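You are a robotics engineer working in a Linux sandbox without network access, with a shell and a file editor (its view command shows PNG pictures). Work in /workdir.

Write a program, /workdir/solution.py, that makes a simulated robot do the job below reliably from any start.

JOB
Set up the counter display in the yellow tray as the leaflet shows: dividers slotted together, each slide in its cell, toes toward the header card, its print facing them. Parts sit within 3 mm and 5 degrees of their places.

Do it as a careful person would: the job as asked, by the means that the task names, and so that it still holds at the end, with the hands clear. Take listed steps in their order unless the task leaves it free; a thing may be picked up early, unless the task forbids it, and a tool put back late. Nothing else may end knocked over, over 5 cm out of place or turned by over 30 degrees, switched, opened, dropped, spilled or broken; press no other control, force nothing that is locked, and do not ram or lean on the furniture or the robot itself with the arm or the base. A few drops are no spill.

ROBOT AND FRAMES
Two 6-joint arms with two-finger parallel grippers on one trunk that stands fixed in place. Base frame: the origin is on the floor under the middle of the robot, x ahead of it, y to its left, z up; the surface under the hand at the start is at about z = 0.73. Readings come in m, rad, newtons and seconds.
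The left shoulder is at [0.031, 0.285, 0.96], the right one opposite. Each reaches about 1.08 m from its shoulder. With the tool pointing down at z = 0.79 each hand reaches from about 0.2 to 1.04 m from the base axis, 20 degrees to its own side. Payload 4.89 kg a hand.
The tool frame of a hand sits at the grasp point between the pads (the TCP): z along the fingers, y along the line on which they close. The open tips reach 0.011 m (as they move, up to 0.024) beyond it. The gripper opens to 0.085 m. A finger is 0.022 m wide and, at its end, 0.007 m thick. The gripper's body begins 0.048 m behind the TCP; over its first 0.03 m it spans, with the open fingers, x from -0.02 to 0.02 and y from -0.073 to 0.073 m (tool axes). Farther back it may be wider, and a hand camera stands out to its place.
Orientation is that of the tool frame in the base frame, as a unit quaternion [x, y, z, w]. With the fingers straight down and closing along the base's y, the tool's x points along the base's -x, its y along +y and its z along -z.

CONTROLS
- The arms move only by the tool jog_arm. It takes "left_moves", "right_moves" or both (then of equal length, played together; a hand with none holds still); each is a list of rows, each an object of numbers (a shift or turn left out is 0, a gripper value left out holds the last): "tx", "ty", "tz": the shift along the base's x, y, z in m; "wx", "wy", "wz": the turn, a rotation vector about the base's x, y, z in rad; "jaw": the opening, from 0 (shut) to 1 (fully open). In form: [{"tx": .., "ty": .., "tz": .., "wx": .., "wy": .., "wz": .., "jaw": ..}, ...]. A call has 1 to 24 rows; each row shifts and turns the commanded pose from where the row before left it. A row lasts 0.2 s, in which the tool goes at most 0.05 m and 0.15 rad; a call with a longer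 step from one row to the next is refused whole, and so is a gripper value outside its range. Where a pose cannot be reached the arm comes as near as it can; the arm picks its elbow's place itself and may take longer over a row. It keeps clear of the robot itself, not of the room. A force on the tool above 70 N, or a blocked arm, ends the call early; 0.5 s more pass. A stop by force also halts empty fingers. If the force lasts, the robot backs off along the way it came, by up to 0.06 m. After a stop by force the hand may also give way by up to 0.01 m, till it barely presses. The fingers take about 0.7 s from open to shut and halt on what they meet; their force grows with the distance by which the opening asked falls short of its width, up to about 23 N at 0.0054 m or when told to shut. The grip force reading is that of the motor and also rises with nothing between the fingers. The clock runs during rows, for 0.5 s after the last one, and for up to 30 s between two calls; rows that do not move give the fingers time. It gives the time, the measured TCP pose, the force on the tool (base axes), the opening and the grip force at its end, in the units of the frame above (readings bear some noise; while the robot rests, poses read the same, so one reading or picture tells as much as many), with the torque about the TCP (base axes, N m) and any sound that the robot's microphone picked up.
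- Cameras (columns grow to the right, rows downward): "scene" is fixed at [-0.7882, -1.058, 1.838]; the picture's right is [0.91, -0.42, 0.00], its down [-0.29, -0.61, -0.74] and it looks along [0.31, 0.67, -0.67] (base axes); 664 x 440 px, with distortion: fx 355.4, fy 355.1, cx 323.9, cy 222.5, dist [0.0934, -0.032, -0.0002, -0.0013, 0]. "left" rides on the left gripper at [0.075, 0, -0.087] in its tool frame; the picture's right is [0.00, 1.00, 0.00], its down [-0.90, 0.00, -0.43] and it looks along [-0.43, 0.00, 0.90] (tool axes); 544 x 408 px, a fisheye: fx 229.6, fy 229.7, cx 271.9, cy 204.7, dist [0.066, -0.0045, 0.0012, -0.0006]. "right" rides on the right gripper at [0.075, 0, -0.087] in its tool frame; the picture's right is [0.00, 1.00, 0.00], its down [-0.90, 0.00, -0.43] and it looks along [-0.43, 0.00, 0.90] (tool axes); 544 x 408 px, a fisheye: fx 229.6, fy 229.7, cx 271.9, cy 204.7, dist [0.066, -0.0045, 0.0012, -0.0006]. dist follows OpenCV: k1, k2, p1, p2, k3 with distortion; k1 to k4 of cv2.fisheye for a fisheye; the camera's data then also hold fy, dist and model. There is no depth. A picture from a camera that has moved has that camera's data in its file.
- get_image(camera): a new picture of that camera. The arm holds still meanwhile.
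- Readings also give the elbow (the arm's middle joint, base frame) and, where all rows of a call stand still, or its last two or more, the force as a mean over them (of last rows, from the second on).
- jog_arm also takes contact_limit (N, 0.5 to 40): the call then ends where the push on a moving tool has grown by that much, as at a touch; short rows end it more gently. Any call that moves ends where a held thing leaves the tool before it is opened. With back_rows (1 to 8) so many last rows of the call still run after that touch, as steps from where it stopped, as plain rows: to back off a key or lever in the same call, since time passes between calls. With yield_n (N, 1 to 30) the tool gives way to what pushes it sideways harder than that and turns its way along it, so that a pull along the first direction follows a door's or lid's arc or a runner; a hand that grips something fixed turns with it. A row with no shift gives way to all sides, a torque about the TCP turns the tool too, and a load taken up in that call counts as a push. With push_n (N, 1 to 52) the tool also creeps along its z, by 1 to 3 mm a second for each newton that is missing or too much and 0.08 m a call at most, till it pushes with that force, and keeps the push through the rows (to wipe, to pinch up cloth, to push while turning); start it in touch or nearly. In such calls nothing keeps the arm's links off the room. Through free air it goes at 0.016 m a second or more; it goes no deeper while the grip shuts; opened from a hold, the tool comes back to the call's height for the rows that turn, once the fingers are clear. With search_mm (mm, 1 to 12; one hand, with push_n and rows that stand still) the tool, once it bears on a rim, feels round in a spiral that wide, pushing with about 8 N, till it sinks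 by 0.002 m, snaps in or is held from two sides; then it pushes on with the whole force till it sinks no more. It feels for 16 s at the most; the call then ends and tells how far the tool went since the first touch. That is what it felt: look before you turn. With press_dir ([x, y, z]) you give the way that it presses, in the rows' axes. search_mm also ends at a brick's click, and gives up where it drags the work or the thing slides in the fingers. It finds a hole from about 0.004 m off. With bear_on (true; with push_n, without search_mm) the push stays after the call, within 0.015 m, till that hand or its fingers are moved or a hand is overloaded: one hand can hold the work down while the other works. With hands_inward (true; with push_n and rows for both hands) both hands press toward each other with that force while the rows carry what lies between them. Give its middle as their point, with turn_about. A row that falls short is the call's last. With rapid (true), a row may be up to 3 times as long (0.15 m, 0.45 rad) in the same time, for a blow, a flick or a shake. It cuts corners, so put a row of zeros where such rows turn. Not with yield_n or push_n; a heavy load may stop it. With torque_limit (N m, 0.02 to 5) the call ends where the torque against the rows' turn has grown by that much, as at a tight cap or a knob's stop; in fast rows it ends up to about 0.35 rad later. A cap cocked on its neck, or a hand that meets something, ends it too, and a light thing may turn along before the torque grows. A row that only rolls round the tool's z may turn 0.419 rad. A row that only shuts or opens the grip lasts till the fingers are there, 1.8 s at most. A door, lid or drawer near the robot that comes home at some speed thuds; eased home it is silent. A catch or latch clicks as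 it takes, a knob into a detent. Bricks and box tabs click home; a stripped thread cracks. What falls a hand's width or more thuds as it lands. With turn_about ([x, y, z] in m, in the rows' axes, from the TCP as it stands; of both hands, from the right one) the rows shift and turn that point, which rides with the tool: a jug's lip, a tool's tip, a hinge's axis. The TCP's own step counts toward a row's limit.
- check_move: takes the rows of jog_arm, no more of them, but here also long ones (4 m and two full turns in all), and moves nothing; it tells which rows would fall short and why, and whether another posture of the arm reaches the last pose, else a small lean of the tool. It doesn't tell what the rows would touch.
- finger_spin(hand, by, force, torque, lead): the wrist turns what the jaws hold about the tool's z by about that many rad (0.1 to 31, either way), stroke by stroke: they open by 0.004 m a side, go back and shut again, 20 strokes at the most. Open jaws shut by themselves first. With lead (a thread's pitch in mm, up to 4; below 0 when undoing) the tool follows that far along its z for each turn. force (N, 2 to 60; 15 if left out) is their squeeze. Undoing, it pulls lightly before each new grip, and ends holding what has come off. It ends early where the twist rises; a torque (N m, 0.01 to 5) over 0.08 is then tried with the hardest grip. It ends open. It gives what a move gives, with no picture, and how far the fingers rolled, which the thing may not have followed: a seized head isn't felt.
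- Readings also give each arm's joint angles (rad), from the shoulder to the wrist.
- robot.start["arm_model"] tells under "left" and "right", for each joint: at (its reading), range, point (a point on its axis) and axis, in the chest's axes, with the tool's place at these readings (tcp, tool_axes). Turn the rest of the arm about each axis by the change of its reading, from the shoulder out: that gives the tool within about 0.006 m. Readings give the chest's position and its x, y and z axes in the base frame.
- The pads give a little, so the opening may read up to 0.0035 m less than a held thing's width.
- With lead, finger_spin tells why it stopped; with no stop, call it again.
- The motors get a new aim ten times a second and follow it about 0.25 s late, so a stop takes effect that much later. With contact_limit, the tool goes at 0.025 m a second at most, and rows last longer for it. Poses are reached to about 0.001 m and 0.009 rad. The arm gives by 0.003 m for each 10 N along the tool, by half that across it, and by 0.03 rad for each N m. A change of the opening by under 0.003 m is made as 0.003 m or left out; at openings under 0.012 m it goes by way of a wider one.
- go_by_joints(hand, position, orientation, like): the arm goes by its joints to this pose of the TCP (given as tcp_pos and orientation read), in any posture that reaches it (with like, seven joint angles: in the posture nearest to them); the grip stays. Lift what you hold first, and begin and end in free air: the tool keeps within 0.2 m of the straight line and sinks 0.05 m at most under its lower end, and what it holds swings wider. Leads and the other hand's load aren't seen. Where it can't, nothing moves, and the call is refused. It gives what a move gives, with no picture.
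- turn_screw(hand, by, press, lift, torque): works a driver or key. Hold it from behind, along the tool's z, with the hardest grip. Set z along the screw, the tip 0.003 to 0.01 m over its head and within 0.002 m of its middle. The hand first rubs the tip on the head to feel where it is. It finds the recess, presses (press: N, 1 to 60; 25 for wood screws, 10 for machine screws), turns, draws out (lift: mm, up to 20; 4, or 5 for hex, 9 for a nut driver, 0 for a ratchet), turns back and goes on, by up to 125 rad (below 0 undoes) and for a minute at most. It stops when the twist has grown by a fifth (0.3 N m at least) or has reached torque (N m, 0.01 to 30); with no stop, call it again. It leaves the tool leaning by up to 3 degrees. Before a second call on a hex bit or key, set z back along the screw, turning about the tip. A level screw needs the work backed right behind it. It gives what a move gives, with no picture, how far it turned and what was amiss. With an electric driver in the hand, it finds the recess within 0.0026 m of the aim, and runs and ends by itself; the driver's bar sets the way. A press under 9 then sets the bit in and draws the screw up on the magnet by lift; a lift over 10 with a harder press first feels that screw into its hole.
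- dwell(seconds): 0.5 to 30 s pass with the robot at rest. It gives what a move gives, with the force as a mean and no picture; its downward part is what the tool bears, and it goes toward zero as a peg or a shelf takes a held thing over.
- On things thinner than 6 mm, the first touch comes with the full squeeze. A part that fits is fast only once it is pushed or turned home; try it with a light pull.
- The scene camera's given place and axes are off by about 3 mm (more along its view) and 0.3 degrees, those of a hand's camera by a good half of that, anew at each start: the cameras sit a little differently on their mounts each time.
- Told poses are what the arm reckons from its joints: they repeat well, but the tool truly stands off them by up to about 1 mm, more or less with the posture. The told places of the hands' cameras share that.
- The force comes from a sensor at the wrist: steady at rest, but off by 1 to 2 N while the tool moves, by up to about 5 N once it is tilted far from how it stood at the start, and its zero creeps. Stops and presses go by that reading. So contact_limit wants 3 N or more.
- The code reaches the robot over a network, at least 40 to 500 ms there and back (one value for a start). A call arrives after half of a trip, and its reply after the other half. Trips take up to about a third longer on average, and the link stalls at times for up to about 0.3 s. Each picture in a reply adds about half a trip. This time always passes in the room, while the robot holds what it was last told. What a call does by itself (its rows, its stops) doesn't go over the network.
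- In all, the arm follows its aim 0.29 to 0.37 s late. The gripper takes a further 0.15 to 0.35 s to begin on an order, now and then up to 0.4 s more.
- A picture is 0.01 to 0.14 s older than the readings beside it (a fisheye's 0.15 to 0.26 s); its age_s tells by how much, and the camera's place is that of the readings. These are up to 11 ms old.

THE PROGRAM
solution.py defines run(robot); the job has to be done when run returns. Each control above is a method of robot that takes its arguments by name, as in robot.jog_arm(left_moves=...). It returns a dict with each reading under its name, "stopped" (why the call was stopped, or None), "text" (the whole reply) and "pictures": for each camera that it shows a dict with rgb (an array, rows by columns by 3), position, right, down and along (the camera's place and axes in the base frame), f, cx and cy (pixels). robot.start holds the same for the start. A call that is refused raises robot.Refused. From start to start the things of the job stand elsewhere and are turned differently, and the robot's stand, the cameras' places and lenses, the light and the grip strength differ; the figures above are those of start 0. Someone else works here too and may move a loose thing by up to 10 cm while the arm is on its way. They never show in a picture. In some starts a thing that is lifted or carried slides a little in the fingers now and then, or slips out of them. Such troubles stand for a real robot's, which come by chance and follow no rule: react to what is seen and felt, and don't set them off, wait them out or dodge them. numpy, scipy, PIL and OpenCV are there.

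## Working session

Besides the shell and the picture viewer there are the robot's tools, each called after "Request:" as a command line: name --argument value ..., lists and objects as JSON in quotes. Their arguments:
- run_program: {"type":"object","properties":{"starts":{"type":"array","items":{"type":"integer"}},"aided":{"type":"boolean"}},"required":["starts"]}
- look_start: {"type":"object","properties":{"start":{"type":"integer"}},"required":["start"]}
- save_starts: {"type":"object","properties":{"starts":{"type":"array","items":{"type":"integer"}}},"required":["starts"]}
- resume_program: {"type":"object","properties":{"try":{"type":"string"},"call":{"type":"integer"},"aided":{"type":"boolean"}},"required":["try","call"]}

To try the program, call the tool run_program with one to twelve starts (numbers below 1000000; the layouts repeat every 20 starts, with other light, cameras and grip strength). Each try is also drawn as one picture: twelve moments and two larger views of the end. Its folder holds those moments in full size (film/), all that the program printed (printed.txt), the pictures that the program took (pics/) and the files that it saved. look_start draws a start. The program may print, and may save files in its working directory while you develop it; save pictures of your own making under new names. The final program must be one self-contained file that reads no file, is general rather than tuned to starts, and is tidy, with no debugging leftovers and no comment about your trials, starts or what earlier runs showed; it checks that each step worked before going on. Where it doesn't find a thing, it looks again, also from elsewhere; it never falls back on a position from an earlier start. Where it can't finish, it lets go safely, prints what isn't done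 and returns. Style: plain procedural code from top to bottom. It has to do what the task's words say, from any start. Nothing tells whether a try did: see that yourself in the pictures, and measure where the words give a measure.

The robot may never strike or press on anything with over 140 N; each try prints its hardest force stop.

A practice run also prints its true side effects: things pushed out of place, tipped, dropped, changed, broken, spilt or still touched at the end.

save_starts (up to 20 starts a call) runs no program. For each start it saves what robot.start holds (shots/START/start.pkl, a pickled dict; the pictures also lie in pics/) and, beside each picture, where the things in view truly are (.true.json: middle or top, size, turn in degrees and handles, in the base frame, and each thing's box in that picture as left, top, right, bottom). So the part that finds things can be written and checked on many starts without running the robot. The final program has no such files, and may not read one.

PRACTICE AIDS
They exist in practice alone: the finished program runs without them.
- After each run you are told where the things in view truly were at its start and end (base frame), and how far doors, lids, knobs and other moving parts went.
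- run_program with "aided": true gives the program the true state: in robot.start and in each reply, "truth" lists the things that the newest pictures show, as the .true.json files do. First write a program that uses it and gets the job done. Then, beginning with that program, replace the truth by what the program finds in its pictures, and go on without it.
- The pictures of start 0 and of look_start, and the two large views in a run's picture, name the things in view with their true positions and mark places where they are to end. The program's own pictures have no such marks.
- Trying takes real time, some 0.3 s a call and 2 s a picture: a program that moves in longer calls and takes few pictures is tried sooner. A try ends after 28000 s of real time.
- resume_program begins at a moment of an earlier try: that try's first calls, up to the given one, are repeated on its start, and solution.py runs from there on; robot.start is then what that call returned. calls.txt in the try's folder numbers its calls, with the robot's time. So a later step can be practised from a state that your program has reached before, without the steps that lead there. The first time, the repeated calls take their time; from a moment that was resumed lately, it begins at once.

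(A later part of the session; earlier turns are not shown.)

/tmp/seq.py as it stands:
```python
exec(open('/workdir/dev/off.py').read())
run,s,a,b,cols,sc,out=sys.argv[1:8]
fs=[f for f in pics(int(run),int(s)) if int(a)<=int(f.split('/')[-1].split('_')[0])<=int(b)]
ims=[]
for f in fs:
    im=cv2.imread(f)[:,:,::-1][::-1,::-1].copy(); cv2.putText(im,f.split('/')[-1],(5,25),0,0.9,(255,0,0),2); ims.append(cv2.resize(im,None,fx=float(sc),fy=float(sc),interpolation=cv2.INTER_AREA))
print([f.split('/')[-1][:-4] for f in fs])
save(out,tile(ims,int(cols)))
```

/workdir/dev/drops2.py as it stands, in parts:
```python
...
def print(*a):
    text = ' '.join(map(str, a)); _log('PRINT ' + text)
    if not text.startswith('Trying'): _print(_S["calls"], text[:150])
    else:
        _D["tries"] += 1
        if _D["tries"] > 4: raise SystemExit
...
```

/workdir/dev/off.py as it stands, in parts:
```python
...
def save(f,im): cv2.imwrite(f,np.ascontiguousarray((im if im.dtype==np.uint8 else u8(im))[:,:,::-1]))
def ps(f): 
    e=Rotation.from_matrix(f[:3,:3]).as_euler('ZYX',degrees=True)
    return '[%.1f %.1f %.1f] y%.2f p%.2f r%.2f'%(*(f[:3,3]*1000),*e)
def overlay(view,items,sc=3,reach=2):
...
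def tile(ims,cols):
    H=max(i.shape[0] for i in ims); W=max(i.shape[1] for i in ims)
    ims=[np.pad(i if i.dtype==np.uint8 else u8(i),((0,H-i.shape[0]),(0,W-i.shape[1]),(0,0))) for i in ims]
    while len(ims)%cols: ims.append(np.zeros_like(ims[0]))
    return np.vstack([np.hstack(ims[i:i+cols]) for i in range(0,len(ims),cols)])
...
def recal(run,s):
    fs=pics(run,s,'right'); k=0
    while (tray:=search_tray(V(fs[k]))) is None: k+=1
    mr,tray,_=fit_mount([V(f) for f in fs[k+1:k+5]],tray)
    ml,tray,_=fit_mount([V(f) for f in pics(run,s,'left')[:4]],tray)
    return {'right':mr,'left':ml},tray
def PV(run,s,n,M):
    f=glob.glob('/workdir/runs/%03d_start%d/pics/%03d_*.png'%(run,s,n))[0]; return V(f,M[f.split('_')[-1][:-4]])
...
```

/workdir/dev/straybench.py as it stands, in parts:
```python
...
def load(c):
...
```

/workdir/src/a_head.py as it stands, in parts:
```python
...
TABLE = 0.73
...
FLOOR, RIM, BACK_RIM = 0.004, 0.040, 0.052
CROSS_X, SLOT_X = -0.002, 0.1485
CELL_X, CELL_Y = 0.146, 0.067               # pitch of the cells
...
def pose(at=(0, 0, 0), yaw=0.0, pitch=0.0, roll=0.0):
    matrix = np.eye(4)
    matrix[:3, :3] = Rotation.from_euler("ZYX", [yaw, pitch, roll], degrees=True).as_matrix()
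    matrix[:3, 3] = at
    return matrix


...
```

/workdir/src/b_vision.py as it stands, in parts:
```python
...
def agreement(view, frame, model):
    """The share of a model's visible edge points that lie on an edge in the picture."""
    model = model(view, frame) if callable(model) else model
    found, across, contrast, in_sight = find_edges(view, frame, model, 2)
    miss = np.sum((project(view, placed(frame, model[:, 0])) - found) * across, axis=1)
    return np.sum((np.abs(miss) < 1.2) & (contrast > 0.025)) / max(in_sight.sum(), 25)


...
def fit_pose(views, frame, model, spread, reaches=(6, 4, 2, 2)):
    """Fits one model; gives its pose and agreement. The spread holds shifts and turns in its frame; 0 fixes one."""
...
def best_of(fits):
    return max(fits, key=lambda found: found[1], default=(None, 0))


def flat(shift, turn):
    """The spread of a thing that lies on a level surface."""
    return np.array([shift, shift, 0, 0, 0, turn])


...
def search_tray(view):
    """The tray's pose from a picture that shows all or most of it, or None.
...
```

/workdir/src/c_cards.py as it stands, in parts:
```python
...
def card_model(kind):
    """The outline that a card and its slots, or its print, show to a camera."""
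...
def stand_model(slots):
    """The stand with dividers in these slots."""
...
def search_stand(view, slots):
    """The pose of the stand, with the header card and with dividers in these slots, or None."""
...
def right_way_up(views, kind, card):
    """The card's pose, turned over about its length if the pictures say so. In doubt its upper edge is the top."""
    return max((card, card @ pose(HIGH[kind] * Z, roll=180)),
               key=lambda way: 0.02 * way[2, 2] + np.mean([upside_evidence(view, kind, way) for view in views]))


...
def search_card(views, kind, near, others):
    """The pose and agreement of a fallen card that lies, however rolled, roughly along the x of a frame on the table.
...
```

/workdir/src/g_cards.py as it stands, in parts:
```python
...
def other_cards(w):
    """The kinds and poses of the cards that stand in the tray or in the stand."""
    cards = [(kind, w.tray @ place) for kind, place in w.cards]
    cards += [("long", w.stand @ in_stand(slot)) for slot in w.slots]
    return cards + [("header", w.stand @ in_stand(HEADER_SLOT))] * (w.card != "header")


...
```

View /tmp/a.png

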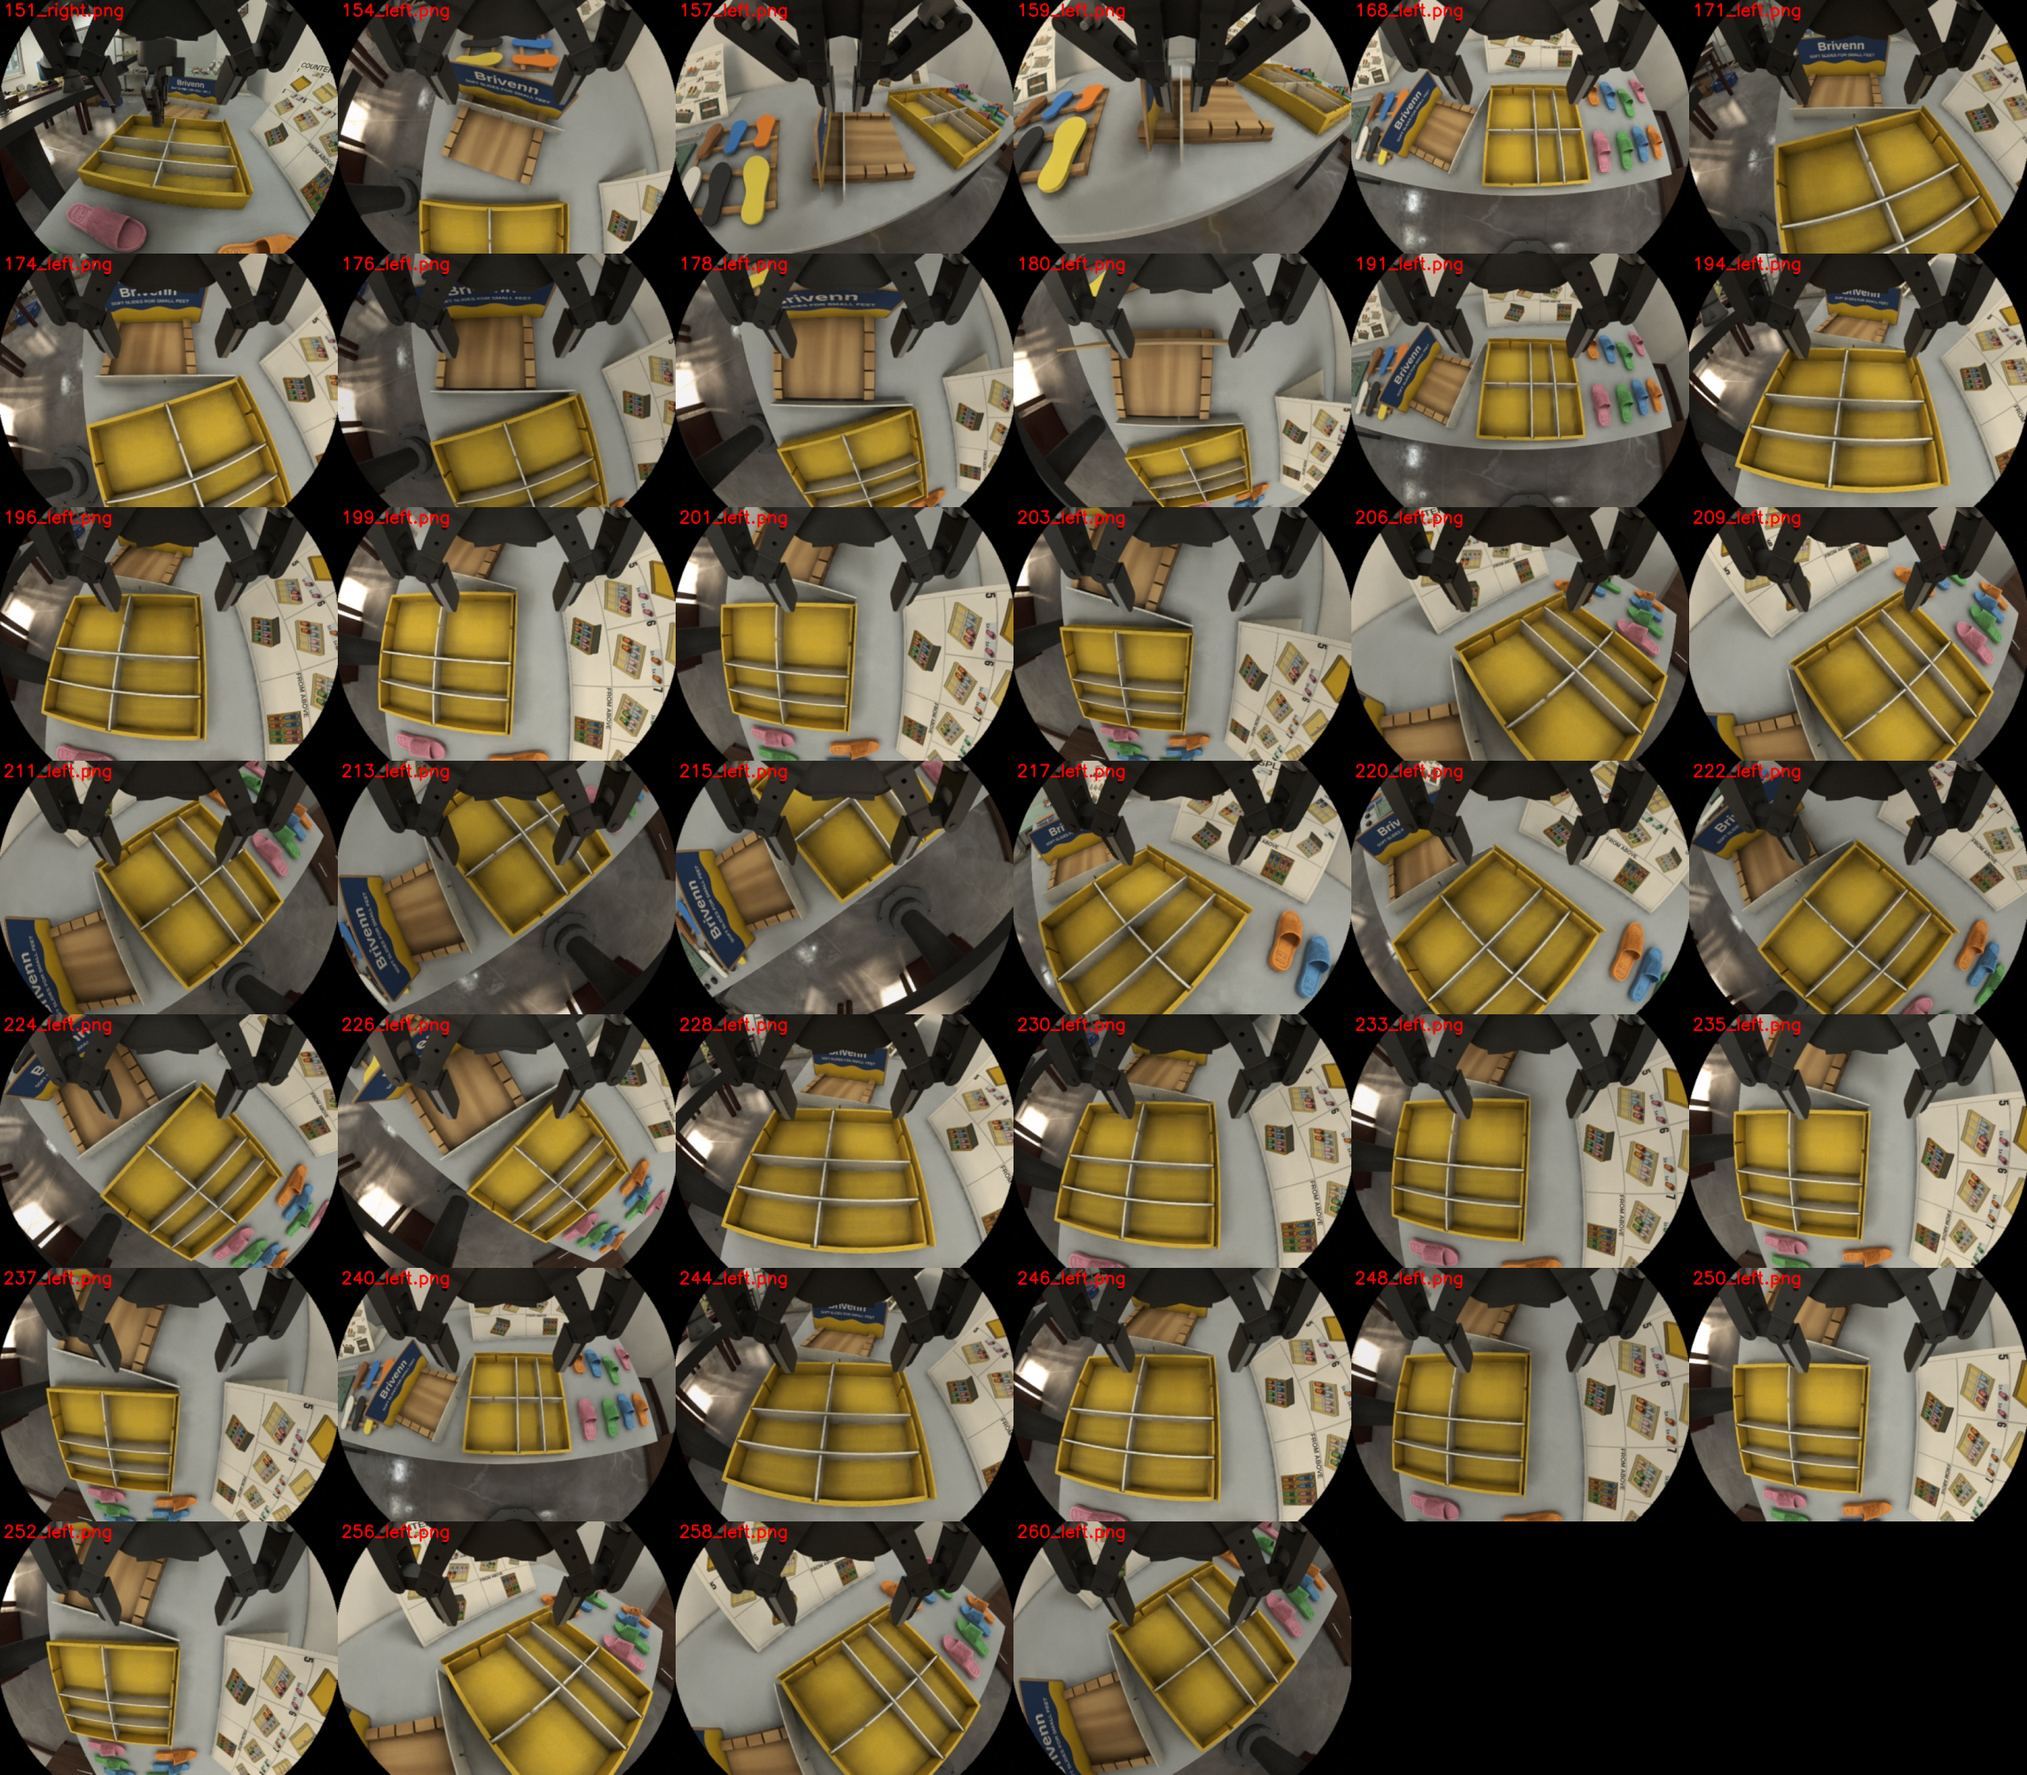

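View /tmp/b.png

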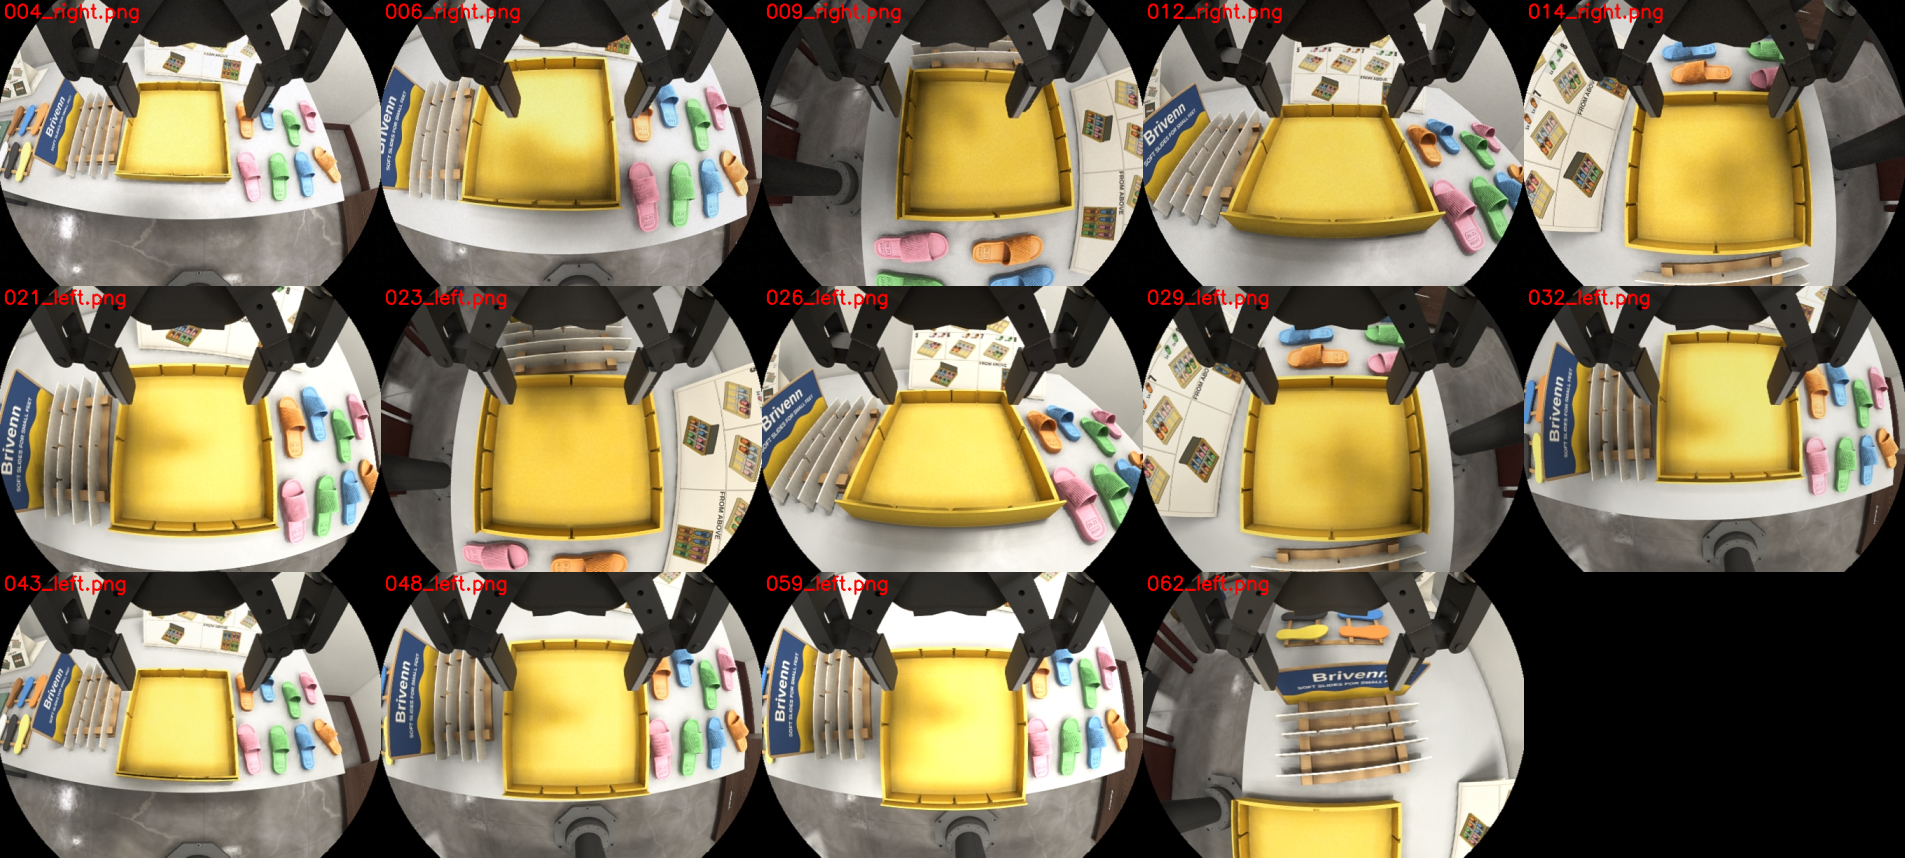

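```bash
cd /workdir && python3 /tmp/seq.py 48 717 260 500 12 0.3 /tmp/b.png; sed -n '/^def search_card/,/^def right_way_up/p' src/c_cards.py; sed -n '/^def right_way_up/,/^$/p' src/c_cards.py; grep -n "^def " src/c_cards.py src/b_vision.py; cat dev/fallbench.py | head -60
```

```text
['260_left', '262_left', '264_left', '266_left', '269_left', '271_left', '273_left', '275_left', '278_left', '282_left', '284_left', '286_left', '288_left', '290_left', '300_left', '303_left', '306_left', '308_left', '310_left', '312_left', '322_left', '325_left', '327_left', '329_left', '331_left', '333_left', '343_left', '346_left', '348_left', '351_left', '353_left', '355_left', '364_left', '366_left', '368_left', '370_left', '372_left', '374_left', '385_left', '388_left', '390_left', '392_left', '394_left', '396_left', '408_left', '411_left', '413_left', '415_left', '418_left', '420_left', '422_left', '424_left', '426_left', '428_left', '430_left']
def search_card(views, kind, near, others):
    """The pose and agreement of a fallen card that lies, however rolled, roughly along the x of a frame on the table.
    Straight lines that all pictures show are tried as one of its long edges. The other cards are passed over."""
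    masks = [card_masks(view, kind) for view in views]

    def shown(points):
        return np.mean([sample(mask, project(view, points)) for view, mask in zip(views, masks)], axis=0)

    def edge_points(x):
        y, z = np.meshgrid(np.arange(-0.22, 0.22, 0.001), np.arange(0, 0.16, 0.001))
        points = placed(near, np.dstack([0 * y + x, y, z]))
        score = cv2.GaussianBlur(shown(points)[..., 0], (0, 0), 0.8)
        peak = score == cv2.dilate(score, np.ones((7, 5), np.uint8))
        return points[peak][np.argsort(-score[peak])[:90]]

    ends = [np.concatenate([edge_points(side * x) for x in (0.05, 0.09)]) for side in (-1, 1)]
    starts, stops = np.repeat(ends[0], len(ends[1]), axis=0), np.tile(ends[1], (len(ends[0]), 1))
    ways = (stops - starts) / np.linalg.norm(stops - starts, axis=1, keepdims=True)
    middles = starts + ways * np.sum((near[:3, 3] - starts) * ways, axis=1, keepdims=True)
    middles, ways = middles[ways @ near[:3, 0] > 0.8], ways[ways @ near[:3, 0] > 0.8]
    lines = middles[:, None] + np.linspace(-0.11, 0.11, 15)[:, None] * ways[:, None]
    score = shown(lines)[..., 0].mean(axis=1)
    guesses = []
    for _ in range(60):
        best = np.argmax(score)
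        score[np.abs(lines - lines[best]).max(axis=(1, 2)) < 0.005] = 0
        yaw, pitch = np.degrees([np.arctan2(ways[best, 1], ways[best, 0]), -np.arcsin(ways[best, 2])])
        frames = [pose(middles[best], yaw, pitch, roll) for roll in np.arange(0, 360, 0.1 / HIGH[kind])]
        frames = [frame for frame in frames if placed(frame, HIGH[kind] * Z)[2] > TABLE - 0.005]
        spots = [(x, 0, part * HIGH[kind]) for part in (0, 1, 0.3, 0.7) for x in np.linspace(-0.24, 0.24, 81)]
        seen = shown(np.array([placed(frame, spots) for frame in frames])).reshape(len(frames), 4, 81, 2)
        along = seen[:, :2, :, 0].sum(axis=1) + (seen[:, 2:, :, 1] - seen[:, 2:, :, 0] / 2).sum(axis=1)
        total = cv2.blur(along, (int(LENGTH[kind] / 0.006) | 1, 1), borderType=cv2.BORDER_CONSTANT)
        roll, x = np.unravel_index(np.argmax(total), total.shape)
        guesses.append((total[roll, x], frames[roll] @ pose(spots[x])))

    def borrowed(card):
        """How many of a card's long edges are those of other cards, or the shadows at their feet."""
        rims = placed(card, [[(x, 0, z) for x in (-0.1, 0.1)] for z in (0, HIGH[kind])])
        _, y, z = np.moveaxis([placed(inverse(other), rims) for _, other in others], -1, 0)
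        tops = np.array([HIGH[other] + 0.004 for other, _ in others])[:, None, None]
        return np.sum(np.any(np.all((np.abs(y) < np.where(z < 0.01, 0.016, 0.006)) & (z < tops), axis=2), axis=0))

    guesses = [card for _, card in sorted(guesses, key=lambda guess: -guess[0]) if borrowed(card) < 2]
    spread = [0.01, 0.003, 0.003, 6, 1, 1]
    fits = [fit_pose(views, right_way_up(views, kind, card), card_model(kind), spread, (8, 4, 3, 2))
            for card in guesses[:8]]
    return best_of((card, share - 0.2 * borrowed(card) ** 2) for card, share in fits)
def right_way_up(views, kind, card):
    """The card's pose, turned over about its length if the pictures say so. In doubt its upper edge is the top."""
    return max((card, card @ pose(HIGH[kind] * Z, roll=180)),
               key=lambda way: 0.02 * way[2, 2] + np.mean([upside_evidence(view, kind, way) for view in views]))

src/c_cards.py:5:def top_model(half, y=0.0, z=DIVIDER_HIGH):
src/c_cards.py:11:def print_model():
src/c_cards.py:20:def card_model(kind):
src/c_cards.py:47:def stand_model(slots):
src/c_cards.py:64:def print_colour(rgb):
src/c_cards.py:70:def shows_print(view, header):
src/c_cards.py:77:def in_stand(slot):
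src/c_cards.py:81:def search_stand(view, slots):
src/c_cards.py:110:def notch_depth(view, card):
src/c_cards.py:118:def seated(view, kind, place):
src/c_cards.py:135:def upside_evidence(view, kind, card):
src/c_cards.py:151:def right_way_up(views, kind, card):
src/c_cards.py:157:def card_masks(view, kind):
src/c_cards.py:175:def search_card(views, kind, near, others):
src/b_vision.py:4:def make_view(picture, mount):
src/b_vision.py:25:def project(view, points):
src/b_vision.py:33:def sample(image, pixels):
src/b_vision.py:40:def plan_view(view, frame, half_x, half_y, cell):
src/b_vision.py:49:def hue_and_saturation(rgb):
src/b_vision.py:54:def blobs(mask, least):
src/b_vision.py:66:def edge(start, end, toward, mix, spacing=0.006):
src/b_vision.py:74:def find_edges(view, frame, model, reach):
src/b_vision.py:102:def agreement(view, frame, model):
src/b_vision.py:110:def fit(arrange, spread, reaches):
src/b_vision.py:130:def fit_pose(views, frame, model, spread, reaches=(6, 4, 2, 2)):
src/b_vision.py:139:def best_of(fits):
src/b_vision.py:143:def flat(shift, turn):
src/b_vision.py:150:def tray_model(view, frame):
src/b_vision.py:168:def fit_tray(view, guess, reaches=(6, 4, 2, 2), lift=0.0):
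src/b_vision.py:176:def search_tray(view):
src/b_vision.py:194:def fit_mount(views, tray):
# bench of the fallen-card search on recorded pictures: python3 dev/fallbench.py GLOB KIND [patch.py]
exec(open('/workdir/dev/off.py').read())
import time,re
from multiprocessing import Pool
if len(sys.argv)>3: exec(open(sys.argv[3]).read())
cases=[]
for d in sorted(d for g in sys.argv[1].split(',') for d in glob.glob('/workdir/runs/'+g)):
    run,start=map(int,re.search(r'(\d+)_start(\d+)',d).groups()); group=[]; first=True
    for l in open(d+'/log.txt'):
        if re.search(r' find_fallen_card<\w+: LOOK',l): group.append(int(l.split()[0]))
        if len(group)==5:
            if first: cases.append(((run,start),tuple(group)))
            first=False; group=[]
        if 'PRINT' in l or 'draw_card_out' in l: first=True
def one(c):
    run,calls=c
    m=pickle.load(open(glob.glob('/workdir/runs/%03d_start%d'%run)[0]+'/v%03d.pkl'%calls[0],'rb'))['w']
    if sys.argv[2] not in ('all',m['card']): return None
    vs=[RV(run,k) for k in calls]; w=SimpleNamespace(**m); t=time.time()
    others=other_cards(w); near=pose((*w.spot[:2,3],TABLE),yaw_of(w.spot))
    fits=[search_card(vs[f:f+3],w.card,near,others) for f in range(3)]
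    card,sh=best_of(fits); mid=placed(card,HIGH[w.card]/2*Z)
    name={'header':'header','long':'one-slo','cross':'three'}[w.card]
    T=[x for v in vs for x in (v['truth'] or []) if x['name'].startswith(name)]
    err=min([np.linalg.norm(mid-x['centre']) for x in T],default=9)
    return '%s %s %-6s %s sh %s err %.0f %s (%.1fs)'%(run[1],calls[0],w.card,ps(card@pose(HIGH[w.card]/2*Z)),' '.join('%.2f'%f[1] for f in fits),err*1000,'ok' if sh>0.6 and err<0.008 else 'MISS' if sh<=0.6 else 'WRONG',time.time()-t)
seen={}; cases=[c for c in cases if seen.setdefault(c[0],[]).append(1) or len(seen[c[0]])<=int(os.environ.get('MAX',99))]
with Pool(os.cpu_count()) as p: R=[r for r in p.map(one,cases,1) if r]
print('\n'.join(r for r in R if ' ok ' not in r or len(R)<30)); print(sum(' ok ' in r for r in R),'of',len(R))
```

```bash
cd /workdir && sed -n 1,46p src/c_cards.py; sed -n 135,174p src/c_cards.py; sed -n 4,24p src/b_vision.py; sed -n 66,147p src/b_vision.py; cat > /tmp/r717.py <<'EOF'
exec(open('/workdir/dev/off.py').read())
from multiprocessing import Pool
M,tray0=recal(48,717)
stand=search_stand(PV(48,717,154,M),[0.038]); stand=fit_pose([PV(48,717,159,M)],stand,stand_model([0.038]),flat(0.004,1.5))[0]
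groups={168:(171,174,176,178,180),191:(194,196,199,201,203),192:(206,209,211,213,215),193:(217,220,222,224,226),240:(244,246,248,250,252),241:(256,258,260,262,264),242:(266,269,271,273,275),278:(282,284,286,288,290),300:(303,306,308,310,312),322:(325,327,329,331,333),343:(346,348,351,353,355),364:(366,368,370,372,374),385:(388,390,392,394,396),408:(411,413,415,418,420)}
def near_of(vs):
    # the frame that the five looks were laid out in
    P=np.array([v['position'] if 'position' in v else v['at'] for v in vs]); d=P[-1]-P[0]
    yaw=np.degrees(np.arctan2(d[1],d[0]))-90
    return pose((*P[2][:2],TABLE),yaw)
def one(k):
    t=k if k not in (192,193,241,242) else 191 if k<200 else 240
    v=PV(48,717,t,M); tray=search_tray(v)
    fs=[glob.glob('/workdir/runs/048_start717/pics/%03d_*.json'%n)[0] for n in groups[k]]
    near=near_of([{'position':np.array(json.load(open(f))['position'])} for f in fs])
    vs=[PV(48,717,n,M) for n in groups[k]]
    w=SimpleNamespace(tray=tray,stand=stand,slots=[],card='long',cards=[('cross',pose((CROSS_X,0,FLOOR),90))]+[('long',pose((CROSS_X,y,FLOOR))) for y in (-CELL_Y,0)],done=[],missed=[])
    fits=[search_card(vs[f:f+3],'long',near,other_cards(w)) for f in range(3)]
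    card,sh=best_of(fits); card=right_way_up(vs,'long',card)
    return k,tray,near,fits,card,sh,w
if __name__=='__main__':
    with Pool(os.cpu_count()) as p: R=p.map(one,groups,1)
    print('stand',ps(stand))
    for k,tray,near,fits,card,sh,w in R:
        print(k,'tray',ps(tray)[:28],'near',ps(near)[:28],'card mid',ps(card@pose(0.017*Z)),' '.join('%.2f'%f[1] for f in fits))
    pickle.dump((M,stand,groups,R),open('/tmp/r717.pkl','wb'))
EOF
nproc; time python3 /tmp/r717.py
```

```text
# ---------------------------------------------------------------- the cards and their stand

def top_model(half, y=0.0, z=DIVIDER_HIGH):
    """The white upper edge of a divider."""
    return np.concatenate([edge((-half, y + side * CARD / 2, z), (half, y + side * CARD / 2, z), -side * Y, WHITE)
                           for side in (1, -1)])


def print_model():
    """The border of the blue field in the header card's print; its lower edge is a wave."""
    y, half, top = -CARD / 2, 0.129, 0.1307
    wave = [(x, y, 0.0524 + 0.0054 * np.cos((x - 0.0222) / 0.0137)) for x in np.linspace(-0.125, 0.125, 51)]
    edges = [edge(a, b, -Z, YELLOW) for a, b in zip(wave, wave[1:])]
    edges += [edge((side * half, y, 0.06), (side * half, y, top - 0.003), side * X, BROWN, 0.003) for side in (1, -1)]
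    return np.concatenate([*edges, edge((0.004 - half, y, top), (half - 0.004, y, top), Z, BROWN)])


def card_model(kind):
    """The outline that a card and its slots, or its print, show to a camera."""
    half, high = LENGTH[kind] / 2, HIGH[kind]

    def outline(view, frame):
        camera = placed(inverse(frame), view["pose"][:3, 3])
        if kind == "header" and camera[1] < -0.04:
            return print_model()
        near = np.sign(camera[1]) * CARD / 2
        edges = []
        for z, out in ((0, -1), (high, 1)):
            y = -near if (camera[2] - z) * out > 0 else near
            edges.append(edge((0.004 - half, y, z), (half - 0.004, y, z), -out * Z, ANY))
        for end in (half, -half):
            y = -near if (camera[0] - end) * end > 0 else near
            edges.append(edge((end, y, 0.003), (end, y, high - 0.003), -X * np.sign(end), ANY, 0.003))
        low, top = NOTCH_Z[kind] - 0.0055, NOTCH_Z[kind] + 0.0055
        for slot in NOTCHES[kind]:
            for side in (1, -1):
                x = slot + side * SLOT / 2
                y = -near if (camera[0] - x) * side < 0 else near
                edges.append(edge((x, y, low), (x, y, top), -side * X, OFF_WHITE, 0.002))
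        return np.concatenate(edges)

    return outline


def upside_evidence(view, kind, card):
    """How clearly a picture shows the card's slots, or its print, where this pose has them."""
    toward = placed(inverse(card), view["pose"][:3, 3]) - HIGH[kind] / 2 * Z
    square_on = toward[1] / np.linalg.norm(toward)
    if kind == "header":
        rgb = plan_view(view, card @ pose(HIGH[kind] / 2 * Z, roll=90), 0.12, 0.06, 0.002)[0]
        return square_on * (0.15 - print_colour(rgb).mean())
    x, z = np.meshgrid(np.arange(-10, 11) * 0.001, NOTCH_Z[kind] + np.arange(-4, 5) * 0.001)
    depths = []
    for notch in NOTCHES[kind]:
        spots = np.dstack([notch + x, 0 * x + np.sign(square_on) * CARD / 2, z])
        row = sample(view["rgb"], project(view, placed(card, spots))).mean(axis=0)
        depths.append(np.linalg.norm(row[7:-7] - (row[1:8] + row[13:-1]) / 2, axis=1).max())
    return abs(square_on) * np.mean(depths)


def right_way_up(views, kind, card):
    """The card's pose, turned over about its length if the pictures say so. In doubt its upper edge is the top."""
    return max((card, card @ pose(HIGH[kind] * Z, roll=180)),
               key=lambda way: 0.02 * way[2, 2] + np.mean([upside_evidence(view, kind, way) for view in views]))


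def card_masks(view, kind):
    """How near each pixel is to an edge, and whether it has a colour of this card's faces.
    The header card falls among the slides, so edges count more beside a broad patch of its colours."""
    smooth = np.uint8(np.clip(200 * cv2.GaussianBlur(view["rgb"], (0, 0), 0.8), 0, 255))
    edges = np.exp(-cv2.distanceTransform(255 - cv2.Canny(smooth, 18, 36), cv2.DIST_L2, 3) ** 2 / 4)
    hue, saturation = hue_and_saturation(view["rgb"])
    warm = (hue > 22) & (hue < 44)
    face = (saturation < 0.2) | warm & (saturation < 0.45)
    if kind == "header":
        blue = cv2.morphologyEx(np.uint8(print_colour(view["rgb"])), cv2.MORPH_CLOSE, np.ones((9, 9), np.uint8))
        field = cv2.erode(blue, np.ones((9, 9), np.uint8))
        band = (hue > 39) & (hue < 68) & (saturation > 0.3) & (cv2.distanceTransform(1 - field, cv2.DIST_L2, 3) < 65)
        face = (blue > 0) | band | warm & (saturation > 0.2) & (saturation < 0.62)
        broad = cv2.erode(np.uint8(face), np.ones((7, 7), np.uint8))
        edges *= (0.5 + 0.5 * cv2.dilate(broad, np.ones((19, 19), np.uint8))) * (1 - field)
    return np.float32(np.dstack([edges, face]) * view["clear"][..., None])


def make_view(picture, mount):
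    """A white-balanced picture with its camera's pose, its overexposed level and a mask of what shows the room."""
    told = np.eye(4)
    told[:3, :3] = np.column_stack([picture["right"], picture["down"], picture["along"]])
    told[:3, :3] = Rotation.from_matrix(told[:3, :3]).as_matrix()
    told[:3, 3] = picture["position"]
    rgb = np.asarray(picture["rgb"], np.float32)
    smooth = cv2.GaussianBlur(rgb, (0, 0), 1.0)
    high, low = smooth.max(2), smooth.min(2)
    bright = np.percentile(high, 90)
    grey = (high - low < 0.2 * high) & (high > 0.5 * bright) & (high < 250)
    white = np.median(smooth[grey], axis=0) if grey.sum() > 500 else np.ones(3, np.float32)
    dark = np.uint8((high < 0.3 * bright) & (high - low < 0.1 * bright))
    dark = cv2.morphologyEx(dark, cv2.MORPH_OPEN, np.ones((5, 5), np.uint8))
    gain = np.float32(white.mean() / white / bright)
    return {"rgb": rgb * gain, "glare": 255 * gain.min(), "told": told, "pose": told @ step_pose(mount),
            "clear": 1 - cv2.dilate(dark, np.ones((9, 9), np.uint8)),
            "focal": np.array([picture["f"], picture["fy"]]), "centre": np.array([picture["cx"], picture["cy"]]),
            "lens": np.asarray(picture["dist"], float)}


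def edge(start, end, toward, mix, spacing=0.006):
    start, end = np.array(start, float), np.array(end, float)
    length = np.linalg.norm(end - start)
    count = max(1, int(length / spacing))
    return np.array([[start + (end - start) * (k + 0.5) / count, (end - start) / length, toward, mix]
                     for k in range(count)], float)


def find_edges(view, frame, model, reach):
    """Searches across each model edge. Gives the pixel found, the normal there, its contrast, and
    whether the place is in sight at all."""
    points = placed(frame, model[:, 0])
    pixels = project(view, points)
    along = project(view, points + 1e-3 * model[:, 1] @ frame[:3, :3].T) - pixels
    along /= np.linalg.norm(along, axis=1, keepdims=True) + 1e-12
    across = along[:, ::-1] * [1, -1]
    toward = project(view, points + 1e-3 * model[:, 2] @ frame[:3, :3].T) - pixels
    across *= np.sign(np.sum(across * toward, axis=1, keepdims=True))
    offsets = np.arange(-reach - 1.5, reach + 1.51, 0.25)
    grid = (pixels[:, None, None] + offsets[:, None, None] * across[:, None, None]
            + np.arange(-2, 3)[:, None] * along[:, None, None])
    profile = sample(view["rgb"], grid).mean(axis=2)
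    change, middle = profile[:, 6:] - profile[:, :-6], offsets[3:-3]
    rise = np.where(model[:, 3].any(axis=1, keepdims=True), np.einsum("nsc,nc->ns", change, model[:, 3]),
                    np.linalg.norm(change, axis=2) / 2)
    peak = np.zeros(rise.shape, bool)
    peak[:, 3:-3] = (rise[:, 3:-3] >= rise[:, 2:-4]) & (rise[:, 3:-3] > rise[:, 4:-2])
    best = np.clip(np.argmax(np.where(peak, rise, 0) / (1 + (middle / reach) ** 2), axis=1), 3, len(middle) - 4)
    rows = np.arange(len(model))
    before, top, after = rise[rows, best - 3], rise[rows, best], rise[rows, best + 3]
    offset = middle[best] + np.clip(0.375 * (after - before) / np.maximum(2 * top - before - after, 1e-6), -0.4, 0.4)
    found = pixels + offset[:, None] * across
    in_sight = sample(view["clear"], pixels[:, None] + np.array([-2.0, 2.0])[:, None] * across[:, None]).all(axis=1)
    return found, across, np.where(peak[rows, best] & in_sight, top, 0), in_sight


def agreement(view, frame, model):
    """The share of a model's visible edge points that lie on an edge in the picture."""
    model = model(view, frame) if callable(model) else model
    found, across, contrast, in_sight = find_edges(view, frame, model, 2)
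    miss = np.sum((project(view, placed(frame, model[:, 0])) - found) * across, axis=1)
    return np.sum((np.abs(miss) < 1.2) & (contrast > 0.025)) / max(in_sight.sum(), 25)


def fit(arrange, spread, reaches):
    """Finds the parameters (zero at first, with this spread) for which the models lie on the pictures' edges.
    arrange(parameters) lists (view, frame, model); a model may be a function of view and frame."""
    spread = np.asarray(spread, float)
    scaled = np.zeros(len(spread))
    for reach in reaches:
        scene = arrange(scaled * spread)
        models = [model(view, frame) if callable(model) else model for view, frame, model in scene]
        finds = [find_edges(view, frame, model, reach) for (view, frame, _), model in zip(scene, models)]
        weight = np.clip((np.concatenate([found[2] for found in finds]) - 0.015) / 0.06, 0, 1)

        def cost(values):
            miss = np.concatenate([np.sum((project(view, placed(frame, model[:, 0])) - found[0]) * found[1], axis=1)
                                   for (view, frame, _), model, found in zip(arrange(values * spread), models, finds)])
            return np.r_[weight * np.sign(miss) * np.sqrt(np.log1p((miss / max(0.4, reach / 5)) ** 2)), values]

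        scaled = least_squares(cost, scaled, max_nfev=25, xtol=1e-5, ftol=1e-5).x
    return scaled * spread


def fit_pose(views, frame, model, spread, reaches=(6, 4, 2, 2)):
    """Fits one model; gives its pose and agreement. The spread holds shifts and turns in its frame; 0 fixes one."""
    spread = np.r_[spread[:3], np.radians(spread[3:])]
    free = np.eye(6)[spread > 0]
    values = fit(lambda v: [(view, frame @ step_pose(v @ free), model) for view in views], spread[spread > 0], reaches)
    frame = frame @ step_pose(values @ free)
    return frame, np.mean([agreement(view, frame, model) for view in views])


def best_of(fits):
    return max(fits, key=lambda found: found[1], default=(None, 0))


def flat(shift, turn):
    """The spread of a thing that lies on a level surface."""
    return np.array([shift, shift, 0, 0, 0, turn])


2
stand [770.7 310.7 730.0] y-17.75 p0.00 r0.00
168 tray [762.9 5.1 730.0] y0.56 p0.0 near [772.9 170.0 730.0] y-17.29  card mid [764.9 16.5 765.3] y-0.86 p1.36 r95.82 0.61 0.62 0.76
191 tray [763.0 16.0 730.0] y-1.09 p0 near [901.3 20.6 730.0] y-16.76 p card mid [915.9 -146.9 756.2] y-39.82 p25.60 r-45.23 0.31 0.36 0.37
192 tray [763.0 16.0 730.0] y-1.09 p0 near [757.9 90.9 730.0] y136.07 p card mid [718.1 19.2 774.6] y173.62 p-17.48 r17.77 0.51 0.86 0.56
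193 tray [763.0 16.0 730.0] y-1.09 p0 near [813.9 57.3 730.0] y-10.53 p card mid [765.5 173.4 770.7] y-0.99 p-0.01 r-91.13 0.54 0.56 0.09
240 tray [763.2 16.4 730.0] y-1.07 p0 near [901.2 20.3 730.0] y-16.53 p card mid [815.3 -133.7 773.9] y-0.78 p-0.63 r80.62 0.32 0.43 0.39
241 tray [763.2 16.4 730.0] y-1.07 p0 near [756.9 91.0 730.0] y135.32 p card mid [729.1 225.4 732.8] y162.67 p2.07 r-65.03 0.59 0.55 0.62
242 tray [763.2 16.4 730.0] y-1.07 p0 near [813.9 56.8 730.0] y-10.68 p card mid [769.0 165.4 774.3] y-0.96 p0.23 r-82.63 0.44 0.55 0.08
278 tray [763.1 16.0 730.0] y-1.07 p0 near [742.6 34.0 730.0] y4.71 p0. card mid [766.6 206.8 747.6] y-15.39 p1.31 r-15.12 0.62 0.62 0.45
300 tray [763.2 16.3 730.0] y-1.06 p0 near [724.9 14.8 730.0] y-53.83 p card mid [601.4 76.7 749.1] y-90.18 p0.14 r-41.77 0.40 0.66 0.68
322 tray [763.3 16.1 730.0] y-1.05 p0 near [595.9 13.3 730.0] y-83.82 p card mid [605.5 25.1 758.7] y-90.57 p0.55 r11.24 0.60 0.61 0.73
343 tray [765.4 15.3 730.0] y-1.34 p0 near [602.2 25.4 730.0] y-80.07 p card mid [598.6 12.6 737.8] y-90.64 p1.52 r-47.86 0.66 0.63 0.69
364 tray [765.5 15.4 730.0] y-1.32 p0 near [585.8 -63.2 730.0] y-75.67  card mid [602.3 9.6 745.9] y-92.26 p7.92 r126.12 0.60 0.66 0.67
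385 tray [765.5 15.3 730.0] y-1.35 p0 near [587.3 -5.5 730.0] y-79.37 p card mid [601.5 9.7 744.9] y-93.31 p9.27 r130.20 0.66 0.66 0.69
408 tray [754.4 13.7 730.0] y-2.47 p0 near [659.7 45.5 730.0] y-59.77 p card mid [749.9 20.7 765.5] y-92.35 p0.25 r-142.08 0.66 0.58 0.58
real	0m50.386s
user	1m34.655s
sys	0m1.813s
```

```bash
cd /workdir && cat > /tmp/o717.py <<'EOF'
exec(open('/workdir/dev/off.py').read())
M,stand,groups,R=pickle.load(open('/tmp/r717.pkl','rb'))
ims=[]
for k,tray,near,fits,card,sh,w in R:
    if k in (168,278,322):
        vs=[PV(48,717,n,M) for n in groups[k]]
        if k==168:
            for f in fits: print(ps(f[0]@pose(0.017*Z)),f[1],[round(agreement(v,f[0],card_model('long')),2) for v in vs])
        print(k,[round(agreement(v,card,card_model('long')),2) for v in vs])
        for v in vs[::2]:
            ims.append(overlay(v,[(f[0],card_model('long')) for f in fits],2)[60:760,150:950][::-1,::-1])
save('/tmp/a.png',tile(ims,3))
EOF
python3 /tmp/o717.py
```

```text
[755.8 205.8 748.4] y-17.45 p-0.12 r7.69 0.6132730708339716 [np.float64(0.52), np.float64(0.43), np.float64(0.9), np.float64(0.52), np.float64(0.62)]
[774.6 201.1 745.5] y-18.11 p-1.45 r6.27 0.6170532563975186 [np.float64(0.58), np.float64(0.57), np.float64(0.64), np.float64(0.64), np.float64(0.51)]
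[764.9 16.5 765.3] y-0.86 p1.36 r95.82 0.7568306010928962 [np.float64(0.29), np.float64(0.28), np.float64(0.52), np.float64(0.91), np.float64(0.84)]
168 [np.float64(0.29), np.float64(0.28), np.float64(0.52), np.float64(0.91), np.float64(0.84)]
278 [np.float64(0.57), np.float64(0.65), np.float64(0.64), np.float64(0.55), np.float64(0.44)]
322 [np.float64(0.39), np.float64(0.27), np.float64(0.6), np.float64(0.8), np.float64(0.79)]
```

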